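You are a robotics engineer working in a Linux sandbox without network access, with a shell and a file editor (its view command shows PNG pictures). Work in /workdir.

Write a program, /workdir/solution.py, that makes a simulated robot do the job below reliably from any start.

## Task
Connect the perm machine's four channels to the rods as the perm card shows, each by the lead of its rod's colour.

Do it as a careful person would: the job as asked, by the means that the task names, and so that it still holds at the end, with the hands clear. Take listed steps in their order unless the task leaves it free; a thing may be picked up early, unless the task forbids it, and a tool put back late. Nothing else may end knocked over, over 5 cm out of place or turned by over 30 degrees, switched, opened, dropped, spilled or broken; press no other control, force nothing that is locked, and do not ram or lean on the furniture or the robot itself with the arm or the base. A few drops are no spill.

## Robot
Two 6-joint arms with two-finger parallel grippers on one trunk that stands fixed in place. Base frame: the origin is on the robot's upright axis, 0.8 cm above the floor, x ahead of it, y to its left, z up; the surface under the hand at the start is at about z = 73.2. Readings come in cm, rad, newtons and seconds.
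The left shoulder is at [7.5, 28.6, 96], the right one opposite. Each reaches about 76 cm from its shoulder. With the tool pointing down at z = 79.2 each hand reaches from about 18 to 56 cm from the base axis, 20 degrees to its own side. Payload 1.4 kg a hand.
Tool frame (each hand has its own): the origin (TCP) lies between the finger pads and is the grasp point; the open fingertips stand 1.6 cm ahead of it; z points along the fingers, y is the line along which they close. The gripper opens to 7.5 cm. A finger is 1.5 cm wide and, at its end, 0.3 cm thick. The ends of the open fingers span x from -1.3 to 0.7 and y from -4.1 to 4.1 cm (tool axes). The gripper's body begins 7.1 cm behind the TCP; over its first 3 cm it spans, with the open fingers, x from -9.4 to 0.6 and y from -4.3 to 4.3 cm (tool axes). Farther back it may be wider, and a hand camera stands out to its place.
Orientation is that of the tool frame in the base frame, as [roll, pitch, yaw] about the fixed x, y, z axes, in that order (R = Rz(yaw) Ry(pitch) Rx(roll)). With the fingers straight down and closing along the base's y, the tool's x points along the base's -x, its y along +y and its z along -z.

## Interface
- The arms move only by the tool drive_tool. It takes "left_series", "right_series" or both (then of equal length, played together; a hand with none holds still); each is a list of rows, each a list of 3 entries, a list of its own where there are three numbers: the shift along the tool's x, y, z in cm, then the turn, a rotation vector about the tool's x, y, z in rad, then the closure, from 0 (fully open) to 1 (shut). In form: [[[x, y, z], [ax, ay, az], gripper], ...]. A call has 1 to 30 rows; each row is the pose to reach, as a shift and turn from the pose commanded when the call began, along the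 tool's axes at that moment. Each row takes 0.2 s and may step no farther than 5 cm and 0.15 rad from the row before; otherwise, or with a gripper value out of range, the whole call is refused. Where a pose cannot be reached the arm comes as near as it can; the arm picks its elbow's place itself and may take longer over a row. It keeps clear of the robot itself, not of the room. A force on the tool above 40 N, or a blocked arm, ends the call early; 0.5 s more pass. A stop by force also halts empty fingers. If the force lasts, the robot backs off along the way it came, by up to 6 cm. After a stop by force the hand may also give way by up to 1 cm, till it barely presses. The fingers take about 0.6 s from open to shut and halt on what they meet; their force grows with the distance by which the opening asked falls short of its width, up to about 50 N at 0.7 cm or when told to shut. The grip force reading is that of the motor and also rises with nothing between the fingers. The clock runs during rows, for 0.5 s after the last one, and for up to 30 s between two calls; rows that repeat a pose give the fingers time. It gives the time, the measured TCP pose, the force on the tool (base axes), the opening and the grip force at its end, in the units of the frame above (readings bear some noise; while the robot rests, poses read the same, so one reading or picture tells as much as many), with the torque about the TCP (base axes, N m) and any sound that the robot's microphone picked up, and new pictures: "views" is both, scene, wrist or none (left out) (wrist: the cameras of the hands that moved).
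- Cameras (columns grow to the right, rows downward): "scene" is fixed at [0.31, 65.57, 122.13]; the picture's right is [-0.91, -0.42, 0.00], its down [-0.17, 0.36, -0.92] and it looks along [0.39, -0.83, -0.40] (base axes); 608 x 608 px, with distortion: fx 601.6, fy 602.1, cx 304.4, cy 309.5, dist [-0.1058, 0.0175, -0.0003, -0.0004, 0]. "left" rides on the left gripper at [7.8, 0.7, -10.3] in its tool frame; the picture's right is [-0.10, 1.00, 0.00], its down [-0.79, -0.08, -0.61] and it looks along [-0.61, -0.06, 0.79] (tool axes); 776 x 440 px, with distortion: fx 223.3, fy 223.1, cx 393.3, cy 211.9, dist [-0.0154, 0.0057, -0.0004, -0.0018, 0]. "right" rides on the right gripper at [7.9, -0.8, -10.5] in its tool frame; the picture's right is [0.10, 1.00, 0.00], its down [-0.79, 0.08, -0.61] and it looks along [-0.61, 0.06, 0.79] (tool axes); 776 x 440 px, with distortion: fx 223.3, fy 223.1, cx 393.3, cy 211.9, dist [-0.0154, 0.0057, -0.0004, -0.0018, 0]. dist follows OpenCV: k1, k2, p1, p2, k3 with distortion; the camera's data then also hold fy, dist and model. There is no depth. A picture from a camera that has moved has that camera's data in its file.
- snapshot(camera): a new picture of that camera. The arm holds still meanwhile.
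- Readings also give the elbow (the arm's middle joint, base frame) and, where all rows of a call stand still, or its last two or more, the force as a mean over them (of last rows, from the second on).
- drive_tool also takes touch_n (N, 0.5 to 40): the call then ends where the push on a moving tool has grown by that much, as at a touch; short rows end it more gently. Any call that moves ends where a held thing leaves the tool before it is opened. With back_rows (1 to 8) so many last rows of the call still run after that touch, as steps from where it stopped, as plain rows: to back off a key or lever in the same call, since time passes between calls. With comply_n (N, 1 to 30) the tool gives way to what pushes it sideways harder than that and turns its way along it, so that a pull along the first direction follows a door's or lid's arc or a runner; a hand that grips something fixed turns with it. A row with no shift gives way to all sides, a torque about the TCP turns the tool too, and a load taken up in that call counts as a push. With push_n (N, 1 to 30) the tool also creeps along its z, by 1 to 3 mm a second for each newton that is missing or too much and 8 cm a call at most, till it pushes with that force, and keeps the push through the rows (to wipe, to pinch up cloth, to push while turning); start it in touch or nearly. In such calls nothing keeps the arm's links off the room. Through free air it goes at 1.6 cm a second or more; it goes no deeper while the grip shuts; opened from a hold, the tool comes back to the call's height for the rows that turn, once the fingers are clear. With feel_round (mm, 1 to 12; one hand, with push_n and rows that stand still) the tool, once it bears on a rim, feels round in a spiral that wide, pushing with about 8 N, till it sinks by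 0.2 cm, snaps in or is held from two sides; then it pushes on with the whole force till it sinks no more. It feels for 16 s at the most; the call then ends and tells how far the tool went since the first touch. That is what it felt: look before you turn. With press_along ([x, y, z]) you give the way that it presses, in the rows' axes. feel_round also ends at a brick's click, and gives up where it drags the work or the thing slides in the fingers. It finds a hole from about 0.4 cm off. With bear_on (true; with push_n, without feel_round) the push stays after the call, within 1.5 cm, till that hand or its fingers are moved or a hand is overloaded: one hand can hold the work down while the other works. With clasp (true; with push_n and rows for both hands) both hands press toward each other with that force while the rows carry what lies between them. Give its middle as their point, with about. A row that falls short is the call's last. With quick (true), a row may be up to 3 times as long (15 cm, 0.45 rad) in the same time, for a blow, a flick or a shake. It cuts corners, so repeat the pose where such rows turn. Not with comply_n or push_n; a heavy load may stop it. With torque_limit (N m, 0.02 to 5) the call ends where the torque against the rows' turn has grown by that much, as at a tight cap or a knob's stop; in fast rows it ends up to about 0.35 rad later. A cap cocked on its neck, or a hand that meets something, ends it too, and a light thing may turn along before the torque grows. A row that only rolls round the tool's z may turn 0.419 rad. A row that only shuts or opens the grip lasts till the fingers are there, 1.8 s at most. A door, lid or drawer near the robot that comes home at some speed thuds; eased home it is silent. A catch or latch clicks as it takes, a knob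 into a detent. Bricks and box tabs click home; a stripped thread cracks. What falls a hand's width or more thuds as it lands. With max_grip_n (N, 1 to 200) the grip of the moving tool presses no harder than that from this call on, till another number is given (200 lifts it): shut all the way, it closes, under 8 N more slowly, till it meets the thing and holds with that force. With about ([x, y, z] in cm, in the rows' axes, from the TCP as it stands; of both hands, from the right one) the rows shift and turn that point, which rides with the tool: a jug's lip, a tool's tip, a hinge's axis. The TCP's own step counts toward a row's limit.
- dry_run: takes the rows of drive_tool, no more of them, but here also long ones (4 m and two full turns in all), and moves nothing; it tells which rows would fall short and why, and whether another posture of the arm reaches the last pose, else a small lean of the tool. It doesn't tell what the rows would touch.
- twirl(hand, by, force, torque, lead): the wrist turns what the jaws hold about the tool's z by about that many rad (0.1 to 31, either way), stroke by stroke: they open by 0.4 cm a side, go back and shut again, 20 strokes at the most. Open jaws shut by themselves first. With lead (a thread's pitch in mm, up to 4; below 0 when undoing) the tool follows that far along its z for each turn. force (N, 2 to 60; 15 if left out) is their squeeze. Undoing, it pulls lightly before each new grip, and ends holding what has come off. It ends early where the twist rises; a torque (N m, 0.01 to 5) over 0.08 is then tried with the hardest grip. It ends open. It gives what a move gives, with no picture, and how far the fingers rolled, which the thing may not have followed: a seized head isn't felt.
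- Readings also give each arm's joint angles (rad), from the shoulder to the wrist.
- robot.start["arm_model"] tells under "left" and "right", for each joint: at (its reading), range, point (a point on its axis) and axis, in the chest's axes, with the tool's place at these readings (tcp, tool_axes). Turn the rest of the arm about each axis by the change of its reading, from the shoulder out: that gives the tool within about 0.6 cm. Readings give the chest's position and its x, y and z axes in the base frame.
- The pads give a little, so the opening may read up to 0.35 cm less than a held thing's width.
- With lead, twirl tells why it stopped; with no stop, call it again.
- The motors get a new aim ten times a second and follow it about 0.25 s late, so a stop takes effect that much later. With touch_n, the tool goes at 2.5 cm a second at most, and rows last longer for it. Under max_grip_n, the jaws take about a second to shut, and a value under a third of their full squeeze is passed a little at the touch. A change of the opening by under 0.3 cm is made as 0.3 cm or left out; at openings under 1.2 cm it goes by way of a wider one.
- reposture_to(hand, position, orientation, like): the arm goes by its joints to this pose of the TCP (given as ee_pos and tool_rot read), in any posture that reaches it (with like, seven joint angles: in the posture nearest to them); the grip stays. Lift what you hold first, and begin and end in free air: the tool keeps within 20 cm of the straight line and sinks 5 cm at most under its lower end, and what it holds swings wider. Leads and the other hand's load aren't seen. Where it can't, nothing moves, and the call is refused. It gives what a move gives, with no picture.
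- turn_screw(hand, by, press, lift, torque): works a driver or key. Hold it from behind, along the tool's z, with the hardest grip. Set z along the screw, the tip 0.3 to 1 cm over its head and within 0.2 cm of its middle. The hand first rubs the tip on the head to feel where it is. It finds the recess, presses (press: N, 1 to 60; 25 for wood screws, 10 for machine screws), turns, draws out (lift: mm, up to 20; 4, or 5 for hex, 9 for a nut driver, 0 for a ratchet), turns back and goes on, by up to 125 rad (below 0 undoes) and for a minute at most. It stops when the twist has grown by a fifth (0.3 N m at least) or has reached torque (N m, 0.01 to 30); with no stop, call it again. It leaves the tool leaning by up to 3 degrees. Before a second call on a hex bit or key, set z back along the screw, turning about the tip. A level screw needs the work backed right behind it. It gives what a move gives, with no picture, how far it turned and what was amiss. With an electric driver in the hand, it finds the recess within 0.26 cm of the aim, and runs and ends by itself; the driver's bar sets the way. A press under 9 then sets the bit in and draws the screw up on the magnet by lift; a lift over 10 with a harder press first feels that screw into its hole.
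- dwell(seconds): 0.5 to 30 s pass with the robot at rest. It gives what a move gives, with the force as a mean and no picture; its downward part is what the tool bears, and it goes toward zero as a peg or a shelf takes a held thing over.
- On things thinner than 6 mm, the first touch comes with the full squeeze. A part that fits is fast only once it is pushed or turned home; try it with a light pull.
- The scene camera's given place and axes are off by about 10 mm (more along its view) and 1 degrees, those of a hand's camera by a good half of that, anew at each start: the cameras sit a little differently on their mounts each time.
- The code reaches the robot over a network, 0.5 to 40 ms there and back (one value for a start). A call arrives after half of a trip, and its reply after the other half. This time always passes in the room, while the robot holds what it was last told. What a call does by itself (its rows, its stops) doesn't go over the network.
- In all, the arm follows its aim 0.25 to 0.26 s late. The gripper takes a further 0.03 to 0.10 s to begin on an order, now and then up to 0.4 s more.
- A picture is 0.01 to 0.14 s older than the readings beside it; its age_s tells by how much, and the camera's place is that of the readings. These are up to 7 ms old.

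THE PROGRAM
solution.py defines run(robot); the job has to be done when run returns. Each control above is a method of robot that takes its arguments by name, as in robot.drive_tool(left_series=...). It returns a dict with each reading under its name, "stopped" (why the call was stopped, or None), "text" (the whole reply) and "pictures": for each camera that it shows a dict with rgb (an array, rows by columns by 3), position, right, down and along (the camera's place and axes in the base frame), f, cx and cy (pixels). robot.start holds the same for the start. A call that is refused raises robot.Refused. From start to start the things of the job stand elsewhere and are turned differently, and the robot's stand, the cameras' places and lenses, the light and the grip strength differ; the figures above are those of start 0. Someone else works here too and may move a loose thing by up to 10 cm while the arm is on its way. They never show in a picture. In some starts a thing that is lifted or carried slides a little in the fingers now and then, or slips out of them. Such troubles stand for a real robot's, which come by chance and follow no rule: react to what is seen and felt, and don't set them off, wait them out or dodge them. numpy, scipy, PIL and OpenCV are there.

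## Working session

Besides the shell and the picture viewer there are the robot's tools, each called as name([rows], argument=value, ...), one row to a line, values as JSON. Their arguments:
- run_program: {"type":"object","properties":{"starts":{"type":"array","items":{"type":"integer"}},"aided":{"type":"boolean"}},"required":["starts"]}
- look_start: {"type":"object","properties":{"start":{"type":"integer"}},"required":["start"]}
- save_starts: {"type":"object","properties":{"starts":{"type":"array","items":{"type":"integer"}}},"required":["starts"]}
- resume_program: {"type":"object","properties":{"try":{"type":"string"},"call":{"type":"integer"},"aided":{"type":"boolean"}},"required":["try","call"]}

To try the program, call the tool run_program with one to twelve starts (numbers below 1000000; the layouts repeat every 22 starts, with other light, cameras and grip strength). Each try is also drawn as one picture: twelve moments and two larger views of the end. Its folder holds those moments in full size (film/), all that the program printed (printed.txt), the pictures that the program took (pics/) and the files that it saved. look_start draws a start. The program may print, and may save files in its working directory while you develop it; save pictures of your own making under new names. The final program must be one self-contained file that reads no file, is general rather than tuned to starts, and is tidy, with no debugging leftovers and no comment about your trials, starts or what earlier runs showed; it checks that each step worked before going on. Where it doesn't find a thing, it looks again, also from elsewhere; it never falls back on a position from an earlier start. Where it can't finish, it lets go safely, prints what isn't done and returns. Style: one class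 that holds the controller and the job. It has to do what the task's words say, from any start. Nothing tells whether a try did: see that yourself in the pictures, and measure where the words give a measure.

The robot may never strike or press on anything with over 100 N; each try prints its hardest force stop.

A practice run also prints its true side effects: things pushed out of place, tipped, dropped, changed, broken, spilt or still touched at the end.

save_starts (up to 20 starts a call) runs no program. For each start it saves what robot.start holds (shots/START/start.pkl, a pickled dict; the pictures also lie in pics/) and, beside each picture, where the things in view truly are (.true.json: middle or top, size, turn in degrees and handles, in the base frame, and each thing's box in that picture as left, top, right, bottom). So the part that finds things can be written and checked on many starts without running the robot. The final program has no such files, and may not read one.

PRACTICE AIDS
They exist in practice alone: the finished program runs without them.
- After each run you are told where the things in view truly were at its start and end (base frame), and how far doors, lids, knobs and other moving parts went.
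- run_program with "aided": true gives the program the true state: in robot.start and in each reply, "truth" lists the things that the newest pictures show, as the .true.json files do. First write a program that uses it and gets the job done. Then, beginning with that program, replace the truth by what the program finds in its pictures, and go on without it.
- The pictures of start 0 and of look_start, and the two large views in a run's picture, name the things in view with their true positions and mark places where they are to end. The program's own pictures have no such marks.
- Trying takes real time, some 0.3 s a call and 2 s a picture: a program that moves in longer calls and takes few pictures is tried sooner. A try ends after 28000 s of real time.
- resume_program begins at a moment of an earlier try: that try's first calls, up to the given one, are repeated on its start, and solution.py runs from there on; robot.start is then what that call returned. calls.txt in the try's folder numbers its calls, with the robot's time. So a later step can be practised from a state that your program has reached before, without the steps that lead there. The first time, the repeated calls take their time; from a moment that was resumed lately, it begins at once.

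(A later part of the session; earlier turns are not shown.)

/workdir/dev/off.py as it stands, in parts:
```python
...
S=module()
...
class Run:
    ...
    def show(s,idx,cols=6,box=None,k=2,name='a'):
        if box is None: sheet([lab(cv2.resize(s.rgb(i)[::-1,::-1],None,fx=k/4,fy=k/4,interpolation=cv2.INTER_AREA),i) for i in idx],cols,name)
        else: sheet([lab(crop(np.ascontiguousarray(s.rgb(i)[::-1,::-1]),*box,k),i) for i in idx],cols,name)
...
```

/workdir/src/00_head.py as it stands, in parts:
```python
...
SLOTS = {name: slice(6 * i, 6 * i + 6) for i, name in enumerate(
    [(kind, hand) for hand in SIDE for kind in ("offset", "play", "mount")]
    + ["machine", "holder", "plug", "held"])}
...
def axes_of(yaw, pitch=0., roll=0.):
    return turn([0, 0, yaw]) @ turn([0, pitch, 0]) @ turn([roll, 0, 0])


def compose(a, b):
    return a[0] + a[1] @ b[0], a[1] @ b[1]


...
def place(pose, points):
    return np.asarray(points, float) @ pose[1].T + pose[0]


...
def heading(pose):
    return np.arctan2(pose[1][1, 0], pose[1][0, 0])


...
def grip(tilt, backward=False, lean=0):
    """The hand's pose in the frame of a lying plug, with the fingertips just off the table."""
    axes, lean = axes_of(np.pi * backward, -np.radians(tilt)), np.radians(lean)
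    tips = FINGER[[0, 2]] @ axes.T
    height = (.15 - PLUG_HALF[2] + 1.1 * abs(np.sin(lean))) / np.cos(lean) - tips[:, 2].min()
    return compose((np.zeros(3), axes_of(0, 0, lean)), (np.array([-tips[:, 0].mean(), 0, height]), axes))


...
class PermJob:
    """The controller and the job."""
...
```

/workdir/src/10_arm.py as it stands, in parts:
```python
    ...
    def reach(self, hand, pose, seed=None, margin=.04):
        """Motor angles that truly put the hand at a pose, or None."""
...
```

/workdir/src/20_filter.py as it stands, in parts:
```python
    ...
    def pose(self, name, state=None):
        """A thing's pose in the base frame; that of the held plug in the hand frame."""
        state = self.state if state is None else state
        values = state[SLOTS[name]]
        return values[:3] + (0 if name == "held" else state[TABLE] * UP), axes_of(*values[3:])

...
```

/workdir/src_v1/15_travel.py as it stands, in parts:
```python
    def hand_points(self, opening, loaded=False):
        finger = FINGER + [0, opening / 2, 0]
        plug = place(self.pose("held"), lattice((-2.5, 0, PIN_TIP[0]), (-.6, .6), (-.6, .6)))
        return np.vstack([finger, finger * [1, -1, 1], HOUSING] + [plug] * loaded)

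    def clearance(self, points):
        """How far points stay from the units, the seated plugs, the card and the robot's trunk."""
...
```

View /workdir/runs/012_start21/film.png

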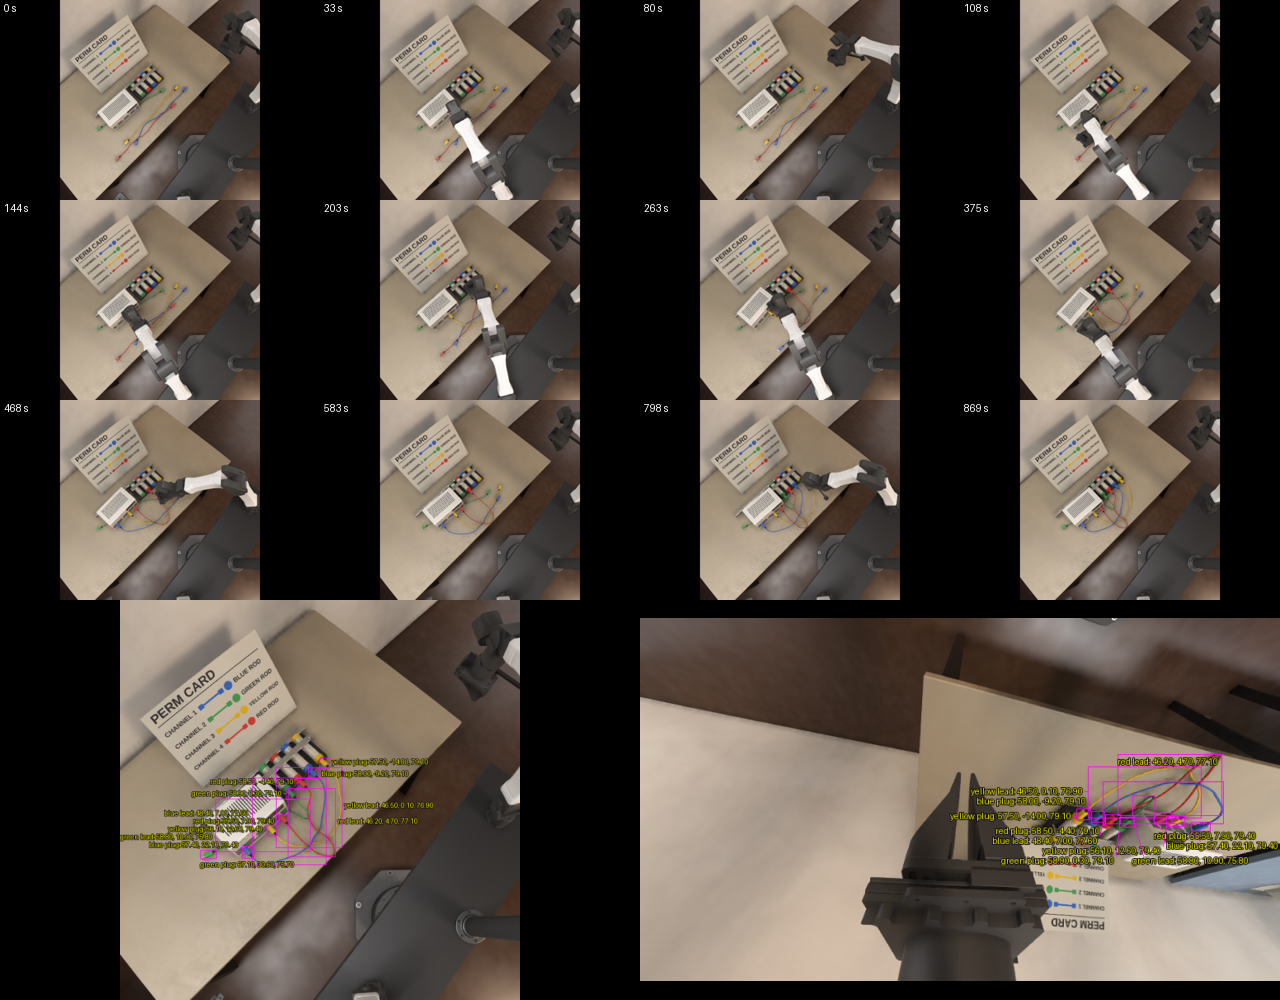

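```bash
cd /workdir/dev; ls ../runs/012_start21/film; cat ../runs/012_start21/printed.txt | tail -40; grep -n "scan\|STEP" ../runs/012_start21/notes.txt | head -40; cat u.py; python - <<'E'
from off import *
r=Run(12,21)
r.show(list(range(0,8))+[14,15,16,17],cols=3,k=2.4)
E
```

```text
00_0s.png
01_33s.png
02_80s.png
03_108s.png
04_144s.png
05_203s.png
06_263s.png
07_375s.png
08_468s.png
09_583s.png
10_798s.png
11_869s.png
seated 7 steps 14 sssssss
3:[c41 p18 92s] scan r(41.6,-8.3,-102) g(52.8,-12.6,-111) b(41.5,-21.5,-95) y(46.6,-19.2,-95) b(45.9,23.5,101) r(48.9,37.2,82) g(69.4,30.4,66) y(50.7,26.8,88) ['machine', 'holder']
4:[c41 p18 92s] STEP ('yellow', 'left', (45, False, 0)) ('machine', 2) 0.19 [50.72 26.77 74.61] None
29:[c71 p28 151s] scan r(41.7,-8.4,-103) r(48.7,37.2,80) g(52.8,-12.7,-104) g(68.9,29.9,62) b(41.8,-21.8,-95) b(45.9,23.7,98) y(47.4,-20.1,-82) ['machine', 'holder']
30:[c71 p28 151s] STEP ('red', 'left', (45, False, 0)) ('holder', 1) 0.49 [41.66 -8.39 74.75] None
56:[c103 p38 211s] scan r(48.5,33.5,76) g(53.0,-12.9,-105) g(69.2,29.9,60) b(41.9,-22.0,-96) b(45.8,23.8,104) y(47.4,-20.2,-68) ['machine', 'holder']
57:[c103 p38 211s] STEP ('red', 'left', (45, False, 0)) ('machine', 3) 0.22 [48.55 33.52 74.71] None
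88:[c138 p51 276s] scan g(52.9,-12.6,-107) g(69.2,30.0,61) b(41.9,-22.0,-95) y(47.2,-20.0,-64) ['machine', 'holder']
89:[c138 p51 276s] STEP ('green', 'right', (20, True, 0)) ('holder', 0) 2.75 [ 52.95 -12.64  74.64] (array([ 47.46, -13.59,  74.68]), -80)
97:[c156 p56 320s] scan b(41.7,-21.8,-96) y(47.1,-20.0,-64) g(50.0,-10.3,-116) b(42.0,24.5,74) ['machine', 'holder']
98:[c156 p56 320s] STEP ('blue', 'left', (45, False, 0)) ('machine', 0) 0.36 [41.98 24.47 74.64] None
111:[c176 p61 367s] scan g(50.1,-10.4,-117) g(69.2,30.0,59) b(41.8,-17.6,-90) b(54.9,20.9,12) y(47.1,-19.9,-63) ['machine', 'holder']
112:[c176 p61 367s] STEP ('blue', 'left', (45, False, 0)) ('machine', 0) 0.19 [54.86 20.9  74.75] None
140:[c205 p72 416s] scan g(50.1,-10.5,-118) g(69.0,30.0,61) b(41.8,-15.8,-90) y(47.1,-20.0,-62) ['holder']
141:[c205 p72 416s] STEP ('green', 'right', (40, True, 0)) ('holder', 0) 2.82 [ 50.13 -10.45  74.72] (array([ 47.28, -13.23,  74.77]), -80)
150:[c225 p77 462s] scan b(41.8,-15.5,-91) y(47.1,-19.9,-64) g(49.4,-9.8,-116) ['machine', 'holder']
151:[c225 p77 462s] STEP ('green', 'right', (20, True, 20)) ('holder', 0) 3.60 [49.4  -9.78 74.8 ] (array([39.49, -7.28, 74.79]), -100)
159:[c241 p82 496s] scan b(41.7,-14.2,-86) y(47.0,-19.9,-63) g(45.1,-6.3,-131) ['machine']
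160:[c241 p82 496s] STEP ('green', 'right', (0, True, 0)) ('holder', 0) 2.24 [45.08 -6.28 74.97] (array([ 47.46, -11.29,  74.82]), -80)
169:[c258 p87 531s] scan b(41.7,-14.2,-87) y(47.0,-19.9,-64) g(48.4,-10.1,-111) ['machine']
170:[c258 p87 531s] STEP ('green', 'right', (20, True, 0)) ('holder', 0) 2.65 [ 48.36 -10.07  74.89] (array([ 43.45, -19.29,  74.83]), -80)
180:[c279 p92 576s] scan g(49.2,-13.8,-91) b(41.7,-14.3,-86) y(45.1,-20.8,-75) ['holder']
181:[c279 p92 576s] STEP ('green', 'left', (45, False, 0)) ('holder', 0) 1.45 [ 49.17 -13.83  74.81] None
226:[c329 p111 666s] scan b(41.8,-14.4,-85) y(45.2,-20.9,-75) ['holder']
227:[c329 p111 666s] STEP ('blue', 'right', (0, False, 0)) ('holder', 2) 2.40 [ 41.78 -14.36  74.92] (array([ 47.45, -11.3 ,  74.88]), -40)
235:[c347 p116 709s] scan y(45.0,-20.9,-75) b(47.7,-11.5,-46) ['holder']
236:[c347 p116 709s] STEP ('blue', 'right', (45, False, 0)) ('holder', 2) 0.30 [ 47.7  -11.49  74.85] None
266:[c383 p129 771s] scan y(45.1,-21.0,-76) ['holder']
267:[c383 p129 771s] STEP ('yellow', 'right', (45, False, 0)) ('holder', 3) 0.21 [ 45.14 -20.97  74.87] None
299:[c421 p143 838s] scan  ['holder']
300:[c434 p149 866s] scan g(67.4,27.7,59) []
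301:[c434 p149 866s] NO STEP
import pickle,cv2,numpy as np,glob,json
from scipy.spatial.transform import Rotation as Rot
np.set_printoptions(precision=2, suppress=True, linewidth=160)
def load(r,s='*'):
    return pickle.load(open(glob.glob(f'/workdir/runs/{r:03d}_start{s}/log.pkl')[0],'rb'))
def pics(L,cams=('left','right','scene')):
    return [(i,c,p) for i,o in enumerate(L) for c,p in (o.get('pictures') or {}).items() if c in cams]
def sheet(ims,cols,name='a',size=None):
    if size: ims=[cv2.resize(i,size,interpolation=cv2.INTER_AREA if i.shape[1]>size[0] else cv2.INTER_CUBIC) for i in ims]
    h=max(i.shape[0] for i in ims); w=max(i.shape[1] for i in ims)
    ims=[np.pad(i,((0,h-i.shape[0]),(0,w-i.shape[1]),(0,0))) for i in ims]
    ims+= [ims[0]*0]*(-len(ims)%cols)
    cv2.imwrite(f'/workdir/v/{name}.png',np.vstack([np.hstack(ims[i:i+cols]) for i in range(0,len(ims),cols)])[:,:,::-1])
def lab(im,t):
    im=np.ascontiguousarray(im).copy(); cv2.putText(im,str(t),(4,16),0,0.5,(0,0,0),3); cv2.putText(im,str(t),(4,16),0,0.5,(255,255,0),1); return im
def crop(im,x0,y0,x1,y1,k):
    return cv2.resize(im[y0:y1,x0:x1],None,fx=k,fy=k,interpolation=cv2.INTER_CUBIC)
```

View /workdir/v/a.png

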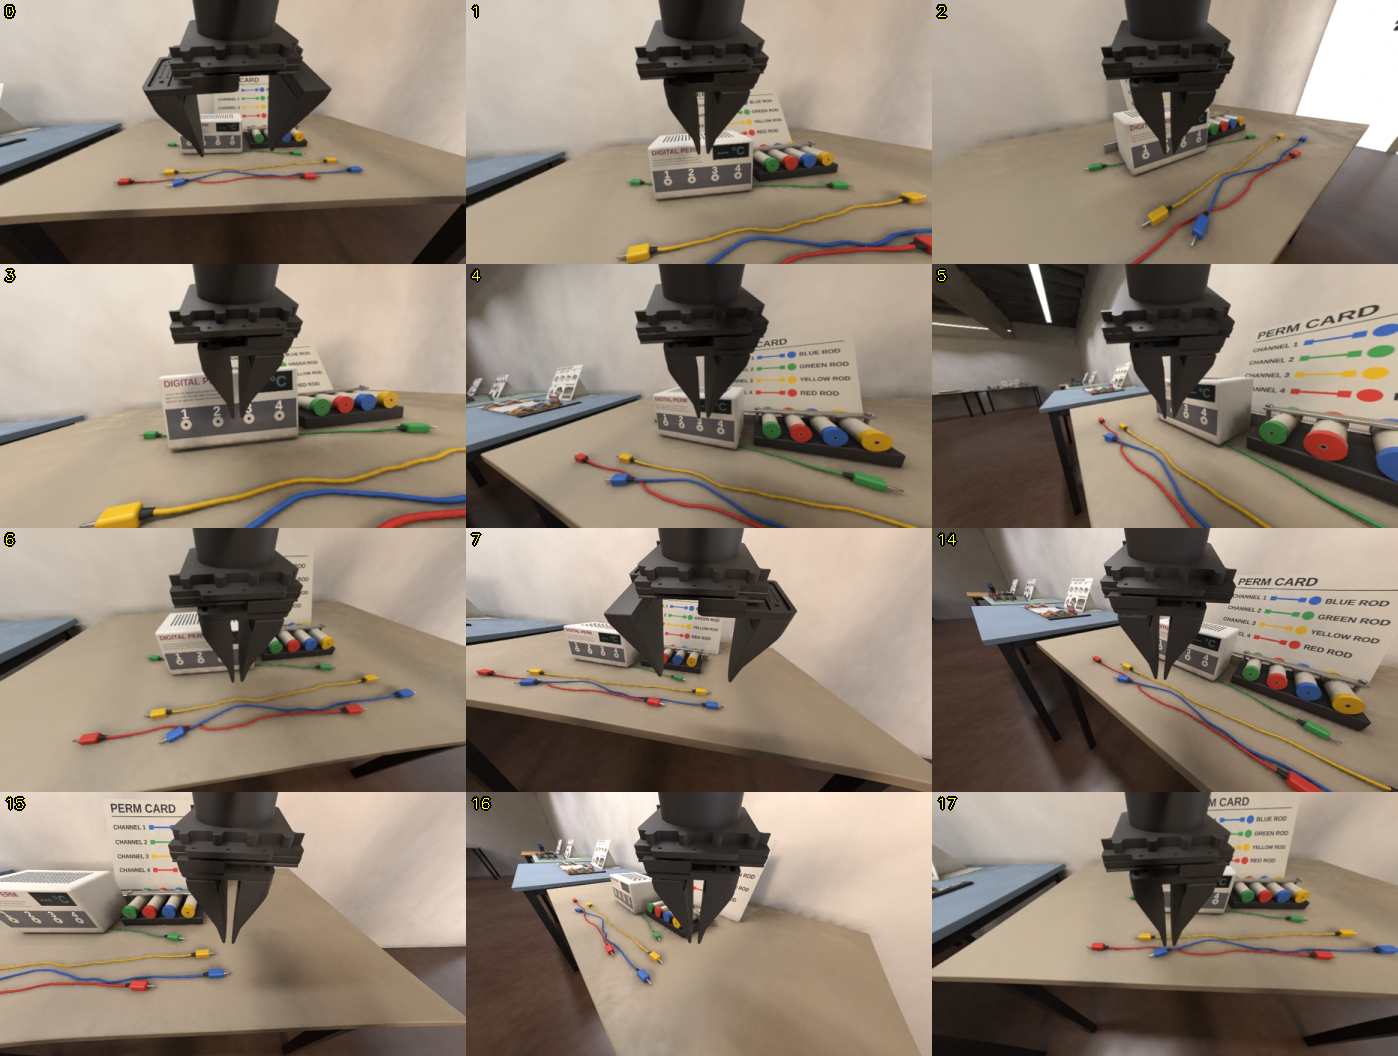

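```bash
cd /workdir/dev; cat > t19.py <<'E'
from off import *
r=Run(12,21)
m=[e for e in r.log if e[0]=='mark']
job=S.PermJob.__new__(S.PermJob); job.__dict__.update([e for e in m if e[1]>41][0][2]); job.note=print
p=[p for p in job.loose if p.pose[0][0]>65][0]
print(p.pose[0],np.degrees(S.heading(p.pose)),job.state[S.SLOTS['machine']],job.state[S.SLOTS['holder']])
print(job.arms['left'].limits, job.arms['left'].points)
for skew in (0,-15,-30,-45,-66):
  for lean in (0,15,30,45):
    o=[]
    for tilt in (0,20,30,40,50,60,70):
        hold=S.compose((np.zeros(3),S.axes_of(np.radians(skew))),S.grip(tilt,False,-lean))
        t=S.compose(p.pose,hold); q=job.reach('left',t)
        gap=job.clearance(S.place(t,job.hand_points(3.5))); low=S.place(t,S.HOUSING)[:,2].min()-job.state[-1]
        o.append('     --      ' if q is None else f'{q[2]:.2f} g{gap:.1f} l{low:.1f}')
    print(skew,lean,*o,sep=' | ')
E
python t19.py
```

```text
[69.43 30.41 74.63] 66.09546274567239 [59.2  15.05  0.15 -0.18  0.04 -0.  ] [58.43 -9.18 -0.09 -0.14  0.   -0.  ]
[[-2.58 -1.54  0.03 -1.54  0.03 -2.06]
 [ 3.02  2.06  3.05  1.54  3.11  2.06]] [[  6.    30.    91.92]
 [  7.5   31.32  96.01]
 [  8.67  32.36 122.36]
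 [ 27.35  48.86 126.21]
 [ 30.33  51.49 118.82]
 [ 27.36  48.91 115.28]]
0 | 0 |      --       |      --       |      --       |      --       |      --       |      --       |      --      
0 | 15 |      --       |      --       |      --       | 0.59 g-4.6 l2.4 | 0.73 g-4.5 l0.0 | 0.78 g-3.9 l-2.3 | 0.79 g-4.3 l-4.8
0 | 30 |      --       | 1.03 g-2.5 l5.7 | 1.17 g-3.4 l3.8 | 1.24 g-4.0 l1.8 | 1.26 g-3.9 l-0.2 | 1.23 g-3.2 l-2.3 | 1.17 g-4.4 l-4.6
0 | 45 | 1.07 g1.3 l3.9 | 1.43 g-0.5 l3.6 | 1.52 g-1.8 l2.8 | 1.55 g-3.3 l1.2 | 1.54 g-3.1 l-0.5 | 1.48 g-3.3 l-2.2 | 1.38 g-4.0 l-4.1
-15 | 0 |      --       |      --       |      --       |      --       | 0.51 g-3.4 l0.3 | 0.86 g-4.4 l-2.1 | 1.05 g-4.7 l-4.7
-15 | 15 |      --       |      --       | 0.61 g-1.5 l4.6 | 0.94 g-1.8 l2.4 | 1.13 g-2.4 l0.0 | 1.24 g-3.6 l-2.3 | 1.29 g-4.6 l-4.8
-15 | 30 |      --       | 0.93 g0.3 l5.7 | 1.18 g-0.2 l3.8 | 1.34 g-1.0 l1.8 | 1.44 g-1.9 l-0.2 | 1.48 g-2.6 l-2.3 | 1.47 g-3.3 l-4.6
-15 | 45 | 0.48 g3.3 l3.9 | 1.30 g2.1 l3.6 | 1.47 g1.2 l2.8 | 1.58 g0.0 l1.2 | 1.63 g-1.5 l-0.5 | 1.64 g-1.0 l-2.2 | 1.59 g-1.6 l-4.1
-30 | 0 |      --       |      --       |      --       | 0.59 g-1.9 l2.7 | 1.01 g-3.0 l0.3 | 1.24 g-3.4 l-2.1 | 1.37 g-2.9 l-4.7
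-30 | 15 |      --       |      --       | 0.68 g1.2 l4.6 | 1.08 g-0.2 l2.4 | 1.30 g-1.5 l0.0 | 1.44 g-2.1 l-2.3 | 1.51 g-1.9 l-4.8
-30 | 30 |      --       | 0.66 g2.7 l5.7 | 1.10 g2.5 l3.8 | 1.34 g1.7 l1.8 | 1.50 g0.2 l-0.2 | 1.59 g-0.6 l-2.3 | 1.62 g-0.7 l-4.6
-30 | 45 |      --       | 1.03 g4.2 l3.6 | 1.32 g3.7 l2.8 | 1.51 g2.9 l1.2 | 1.63 g1.7 l-0.5 | 1.69 g0.2 l-2.2 | 1.69 g0.4 l-4.1
-45 | 0 |      --       |      --       |      --       | 0.87 g-1.1 l2.7 | 1.21 g-1.8 l0.3 | 1.42 g-1.1 l-2.1 | 1.55 g-1.5 l-4.7
-45 | 15 |      --       |      --       | 0.60 g2.1 l4.6 | 1.09 g1.0 l2.4 | 1.36 g-0.0 l0.0 | 1.53 g0.0 l-2.3 | 1.62 g-0.6 l-4.8
-45 | 30 |      --       |      --       | 0.89 g4.1 l3.8 | 1.24 g3.3 l1.8 | 1.46 g2.2 l-0.2 | 1.60 g1.4 l-2.3 | 1.68 g0.6 l-4.6
-45 | 45 |      --       |      --       | 1.03 g5.3 l2.8 | 1.33 g5.0 l1.2 | 1.53 g4.1 l-0.5 | 1.64 g3.1 l-2.2 | 1.70 g1.8 l-4.1
-66 | 0 |      --       |      --       |      --       | 0.97 g0.8 l2.7 | 1.30 g1.0 l0.3 | 1.51 g0.9 l-2.1 | 1.63 g0.7 l-4.7
-66 | 15 |      --       |      --       |      --       | 0.95 g3.1 l2.4 | 1.29 g2.6 l0.0 | 1.50 g2.2 l-2.3 | 1.63 g1.7 l-4.8
-66 | 30 |      --       |      --       |      --       | 0.90 g4.8 l1.8 | 1.26 g4.4 l-0.2 | 1.47 g3.8 l-2.3 | 1.60 g3.1 l-4.6
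-66 | 45 |      --       |      --       |      --       | 0.81 g5.3 l1.2 | 1.20 g5.4 l-0.5 | 1.42 g5.4 l-2.2 | 1.55 g4.5 l-4.1
```

```bash
cd /workdir/dev; sed -n '/c1[45][0-9] /,/c180 /p' ../runs/012_start13/notes.txt | cut -c1-200 | head -50; grep -n "scan\|STEP\|hover" ../runs/012_start13/notes.txt | tail -42 | cut -c1-170; python - <<'E'
from off import *
r=Run(12,13)
r.show([62,63,164,165,166,172,175,181,193],cols=3,k=2.4)
E
```

```text
[c142 p54 276s] hover [ 0.05  0.07 -0.06] -0.90
[c142 p54 276s] finger place 0.01 0.30
[c144 p55 279s] plug 28 1.00 0.13 [49.21 -5.6   0.59  1.78 -0.01  0.01]
[c145 p55 281s] settle [-0.03 -0.14  0.08]
[c146 p55 283s] width 1.33 50.40
[c148 p56 285s] held 34 0.91 0.80 [-0.19  0.01 -1.62 -0.    0.76 -0.  ] 1.29
[c151 p57 293s] held 34 1.00 0.28 [-0.19  0.   -1.62  0.    0.74 -0.  ] 1.29
[c151 p57 293s] line up [-3.64 -2.59  1.34]
[c153 p58 296s] held 34 0.97 0.14 [-0.18  0.   -1.61  0.    0.72 -0.  ] 1.29
[c153 p58 296s] line up [-1.74 -1.69 -0.27]
[c155 p59 298s] held 34 0.97 0.09 [-0.17  0.   -1.6  -0.    0.71 -0.  ] 1.29
[c155 p59 298s] line up [-1.88 -1.59 -0.14]
[c157 p60 300s] held 34 0.97 0.05 [-0.16  0.   -1.59  0.    0.71 -0.  ] 1.29
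[c157 p60 300s] line up [-1.57 -1.4  -0.14]
[c159 p61 302s] held 34 0.97 0.10 [-0.15  0.01 -1.58 -0.    0.7  -0.  ] 1.29
[c159 p61 302s] line up [-2.09 -1.51 -0.43]
[c161 p62 304s] held 34 0.97 0.04 [-0.15  0.01 -1.58  0.    0.69 -0.  ] 1.29
[c161 p62 304s] line up [-1.76 -1.38 -0.1 ]
[c161 p62 304s] TROUBLE the plug lies badly in the fingers
[c165 p62 313s] MARK step
[c169 p64 321s] scan g(46.6,-39.2,-95) y(57.3,-50.8,-80) g(52.0,6.5,72) ['machine', 'holder']
[c169 p64 321s] STEP ('green', 'right', (45, False, 0)) ('holder', 0) 0.68 [ 46.6  -39.18  74.26] None
[c172 p65 330s] hover [-0.05 -0.14 -0.08] -1.44
[c172 p65 330s] finger place 0.00 0
[c174 p66 333s] plug 0 0.00 0.00 [ 46.53 -39.32   0.54  -1.69  -0.03  -0.03]
[c174 p66 333s] TROUBLE the plug doesn't show between the fingers
[c176 p66 336s] MARK step
[c180 p68 346s] scan g(46.6,-39.2,-95) b(45.8,7.4,71) y(57.2,-50.7,-80) g(52.0,6.5,73) ['machine', 'holder']
281:[c365 p135 686s] scan y(57.4,-50.9,-80) ['machine', 'holder']
282:[c365 p135 686s] STEP ('yellow', 'right', (0, False, 20)) ('holder', 3) 3.15 [ 57.39 -50.88  74.34] (array([ 45.56, -53.36,  74.37]), -80)
283:[c368 p136 694s] hover [ 0.07 -0.06 -0.09] -3.66
290:[c382 p140 721s] scan y(46.9,-50.6,-103) ['machine']
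291:[c382 p140 721s] STEP ('yellow', 'right', (45, False, 0)) ('holder', 3) 0.31 [ 46.86 -50.56  74.33] None
292:[c385 p141 730s] hover [-0.31  0.01  0.04] 0.55
345:[c436 p162 818s] scan  ['machine', 'holder']
346:[c442 p165 830s] scan y(50.1,-14.4,110) ['machine', 'holder']
347:[c442 p165 830s] STEP ('yellow', 'right', (40, True, 0)) ('machine', 2) 3.33 [ 50.13 -14.39  74.44] (array([ 37.49, -12.42,  74.46]), -100)
350:[c451 p168 855s] scan  ['machine', 'holder']
351:[c457 p171 867s] scan y(50.1,-14.4,110) ['machine', 'holder']
352:[c457 p171 867s] STEP ('yellow', 'left', (40, True, 0)) ('machine', 2) 3.93 [ 50.12 -14.37  74.42] (array([39.47, -8.42, 74.44]), 100)
355:[c463 p172 882s] scan  None
356:[c467 p174 893s] scan y(50.0,-16.6,54) ['machine']
357:[c467 p174 893s] STEP ('yellow', 'right', (45, False, 0)) ('machine', 2) 1.25 [ 50.03 -16.62  74.44] None
360:[c476 p177 914s] scan  ['machine', 'holder']
361:[c482 p180 926s] scan y(50.1,-14.4,110) ['machine', 'holder']
362:[c482 p180 926s] STEP ('yellow', 'right', (20, False, -20)) ('machine', 2) 4.38 [ 50.14 -14.45  74.43] (array([39.51, -8.52, 74.44]), 100)
363:[c485 p181 934s] hover [-0.74 -0.49  0.13] 44.34
366:[c491 p183 948s] scan  ['machine', 'holder']
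367:[c497 p186 959s] scan y(50.1,-14.4,110) ['machine', 'holder']
368:[c497 p186 959s] STEP ('yellow', 'right', (0, False, -20)) ('machine', 2) 4.74 [ 50.14 -14.44  74.43] (array([39.51, -8.52, 74.45]), 100)
369:[c500 p187 967s] hover [-0.58 -0.61 -0.03] 50.15
372:[c507 p189 982s] scan  ['machine', 'holder']
373:[c513 p192 993s] scan y(50.1,-14.4,110) ['machine', 'holder']
374:[c513 p192 993s] STEP ('yellow', 'right', (40, True, -20)) ('machine', 2) 5.01 [ 50.14 -14.45  74.43] (array([ 37.5 , -12.53,  74.45]), -100)
375:[c516 p193 1005s] hover [-0.26 -1.87 -0.05] -55.38
378:[c522 p195 1018s] scan  ['machine', 'holder']
379:[c528 p198 1030s] scan y(50.1,-14.4,110) ['machine', 'holder']
380:[c528 p198 1030s] STEP ('yellow', 'right', (0, True, -20)) ('machine', 2) 5.26 [ 50.14 -14.43  74.42] (array([39.5 , -8.52, 74.44]), 100)
383:[c536 p201 1049s] scan  ['machine', 'holder']
384:[c542 p204 1061s] scan y(50.2,-14.5,104) ['machine', 'holder']
385:[c542 p204 1061s] STEP ('yellow', 'right', (20, True, -20)) ('machine', 2) 5.15 [ 50.16 -14.5   74.42] (array([ 37.49, -12.52,  74.44]), -100)
388:[c551 p207 1086s] scan  ['machine', 'holder']
389:[c557 p210 1098s] scan y(50.1,-14.4,109) ['machine', 'holder']
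390:[c557 p210 1098s] STEP ('yellow', 'right', (40, True, 0)) ('machine', 2) 5.77 [ 50.14 -14.45  74.41] (array([ 37.48, -12.53,  74.43]), -100)
393:[c566 p213 1124s] scan  ['machine', 'holder']
394:[c572 p216 1135s] scan y(50.1,-14.4,109) ['machine', 'holder']
395:[c572 p216 1135s] STEP ('yellow', 'left', (40, True, -20)) ('machine', 2) 6.05 [ 50.13 -14.45  74.42] (array([39.48, -8.53, 74.43]), 100)
398:[c578 p217 1151s] scan  None
399:[c582 p219 1162s] scan y(50.0,-16.7,53) ['machine']
400:[c582 p219 1162s] STEP ('yellow', 'right', (45, False, 0)) ('machine', 2) 3.63 [ 50.03 -16.69  74.41] None
```

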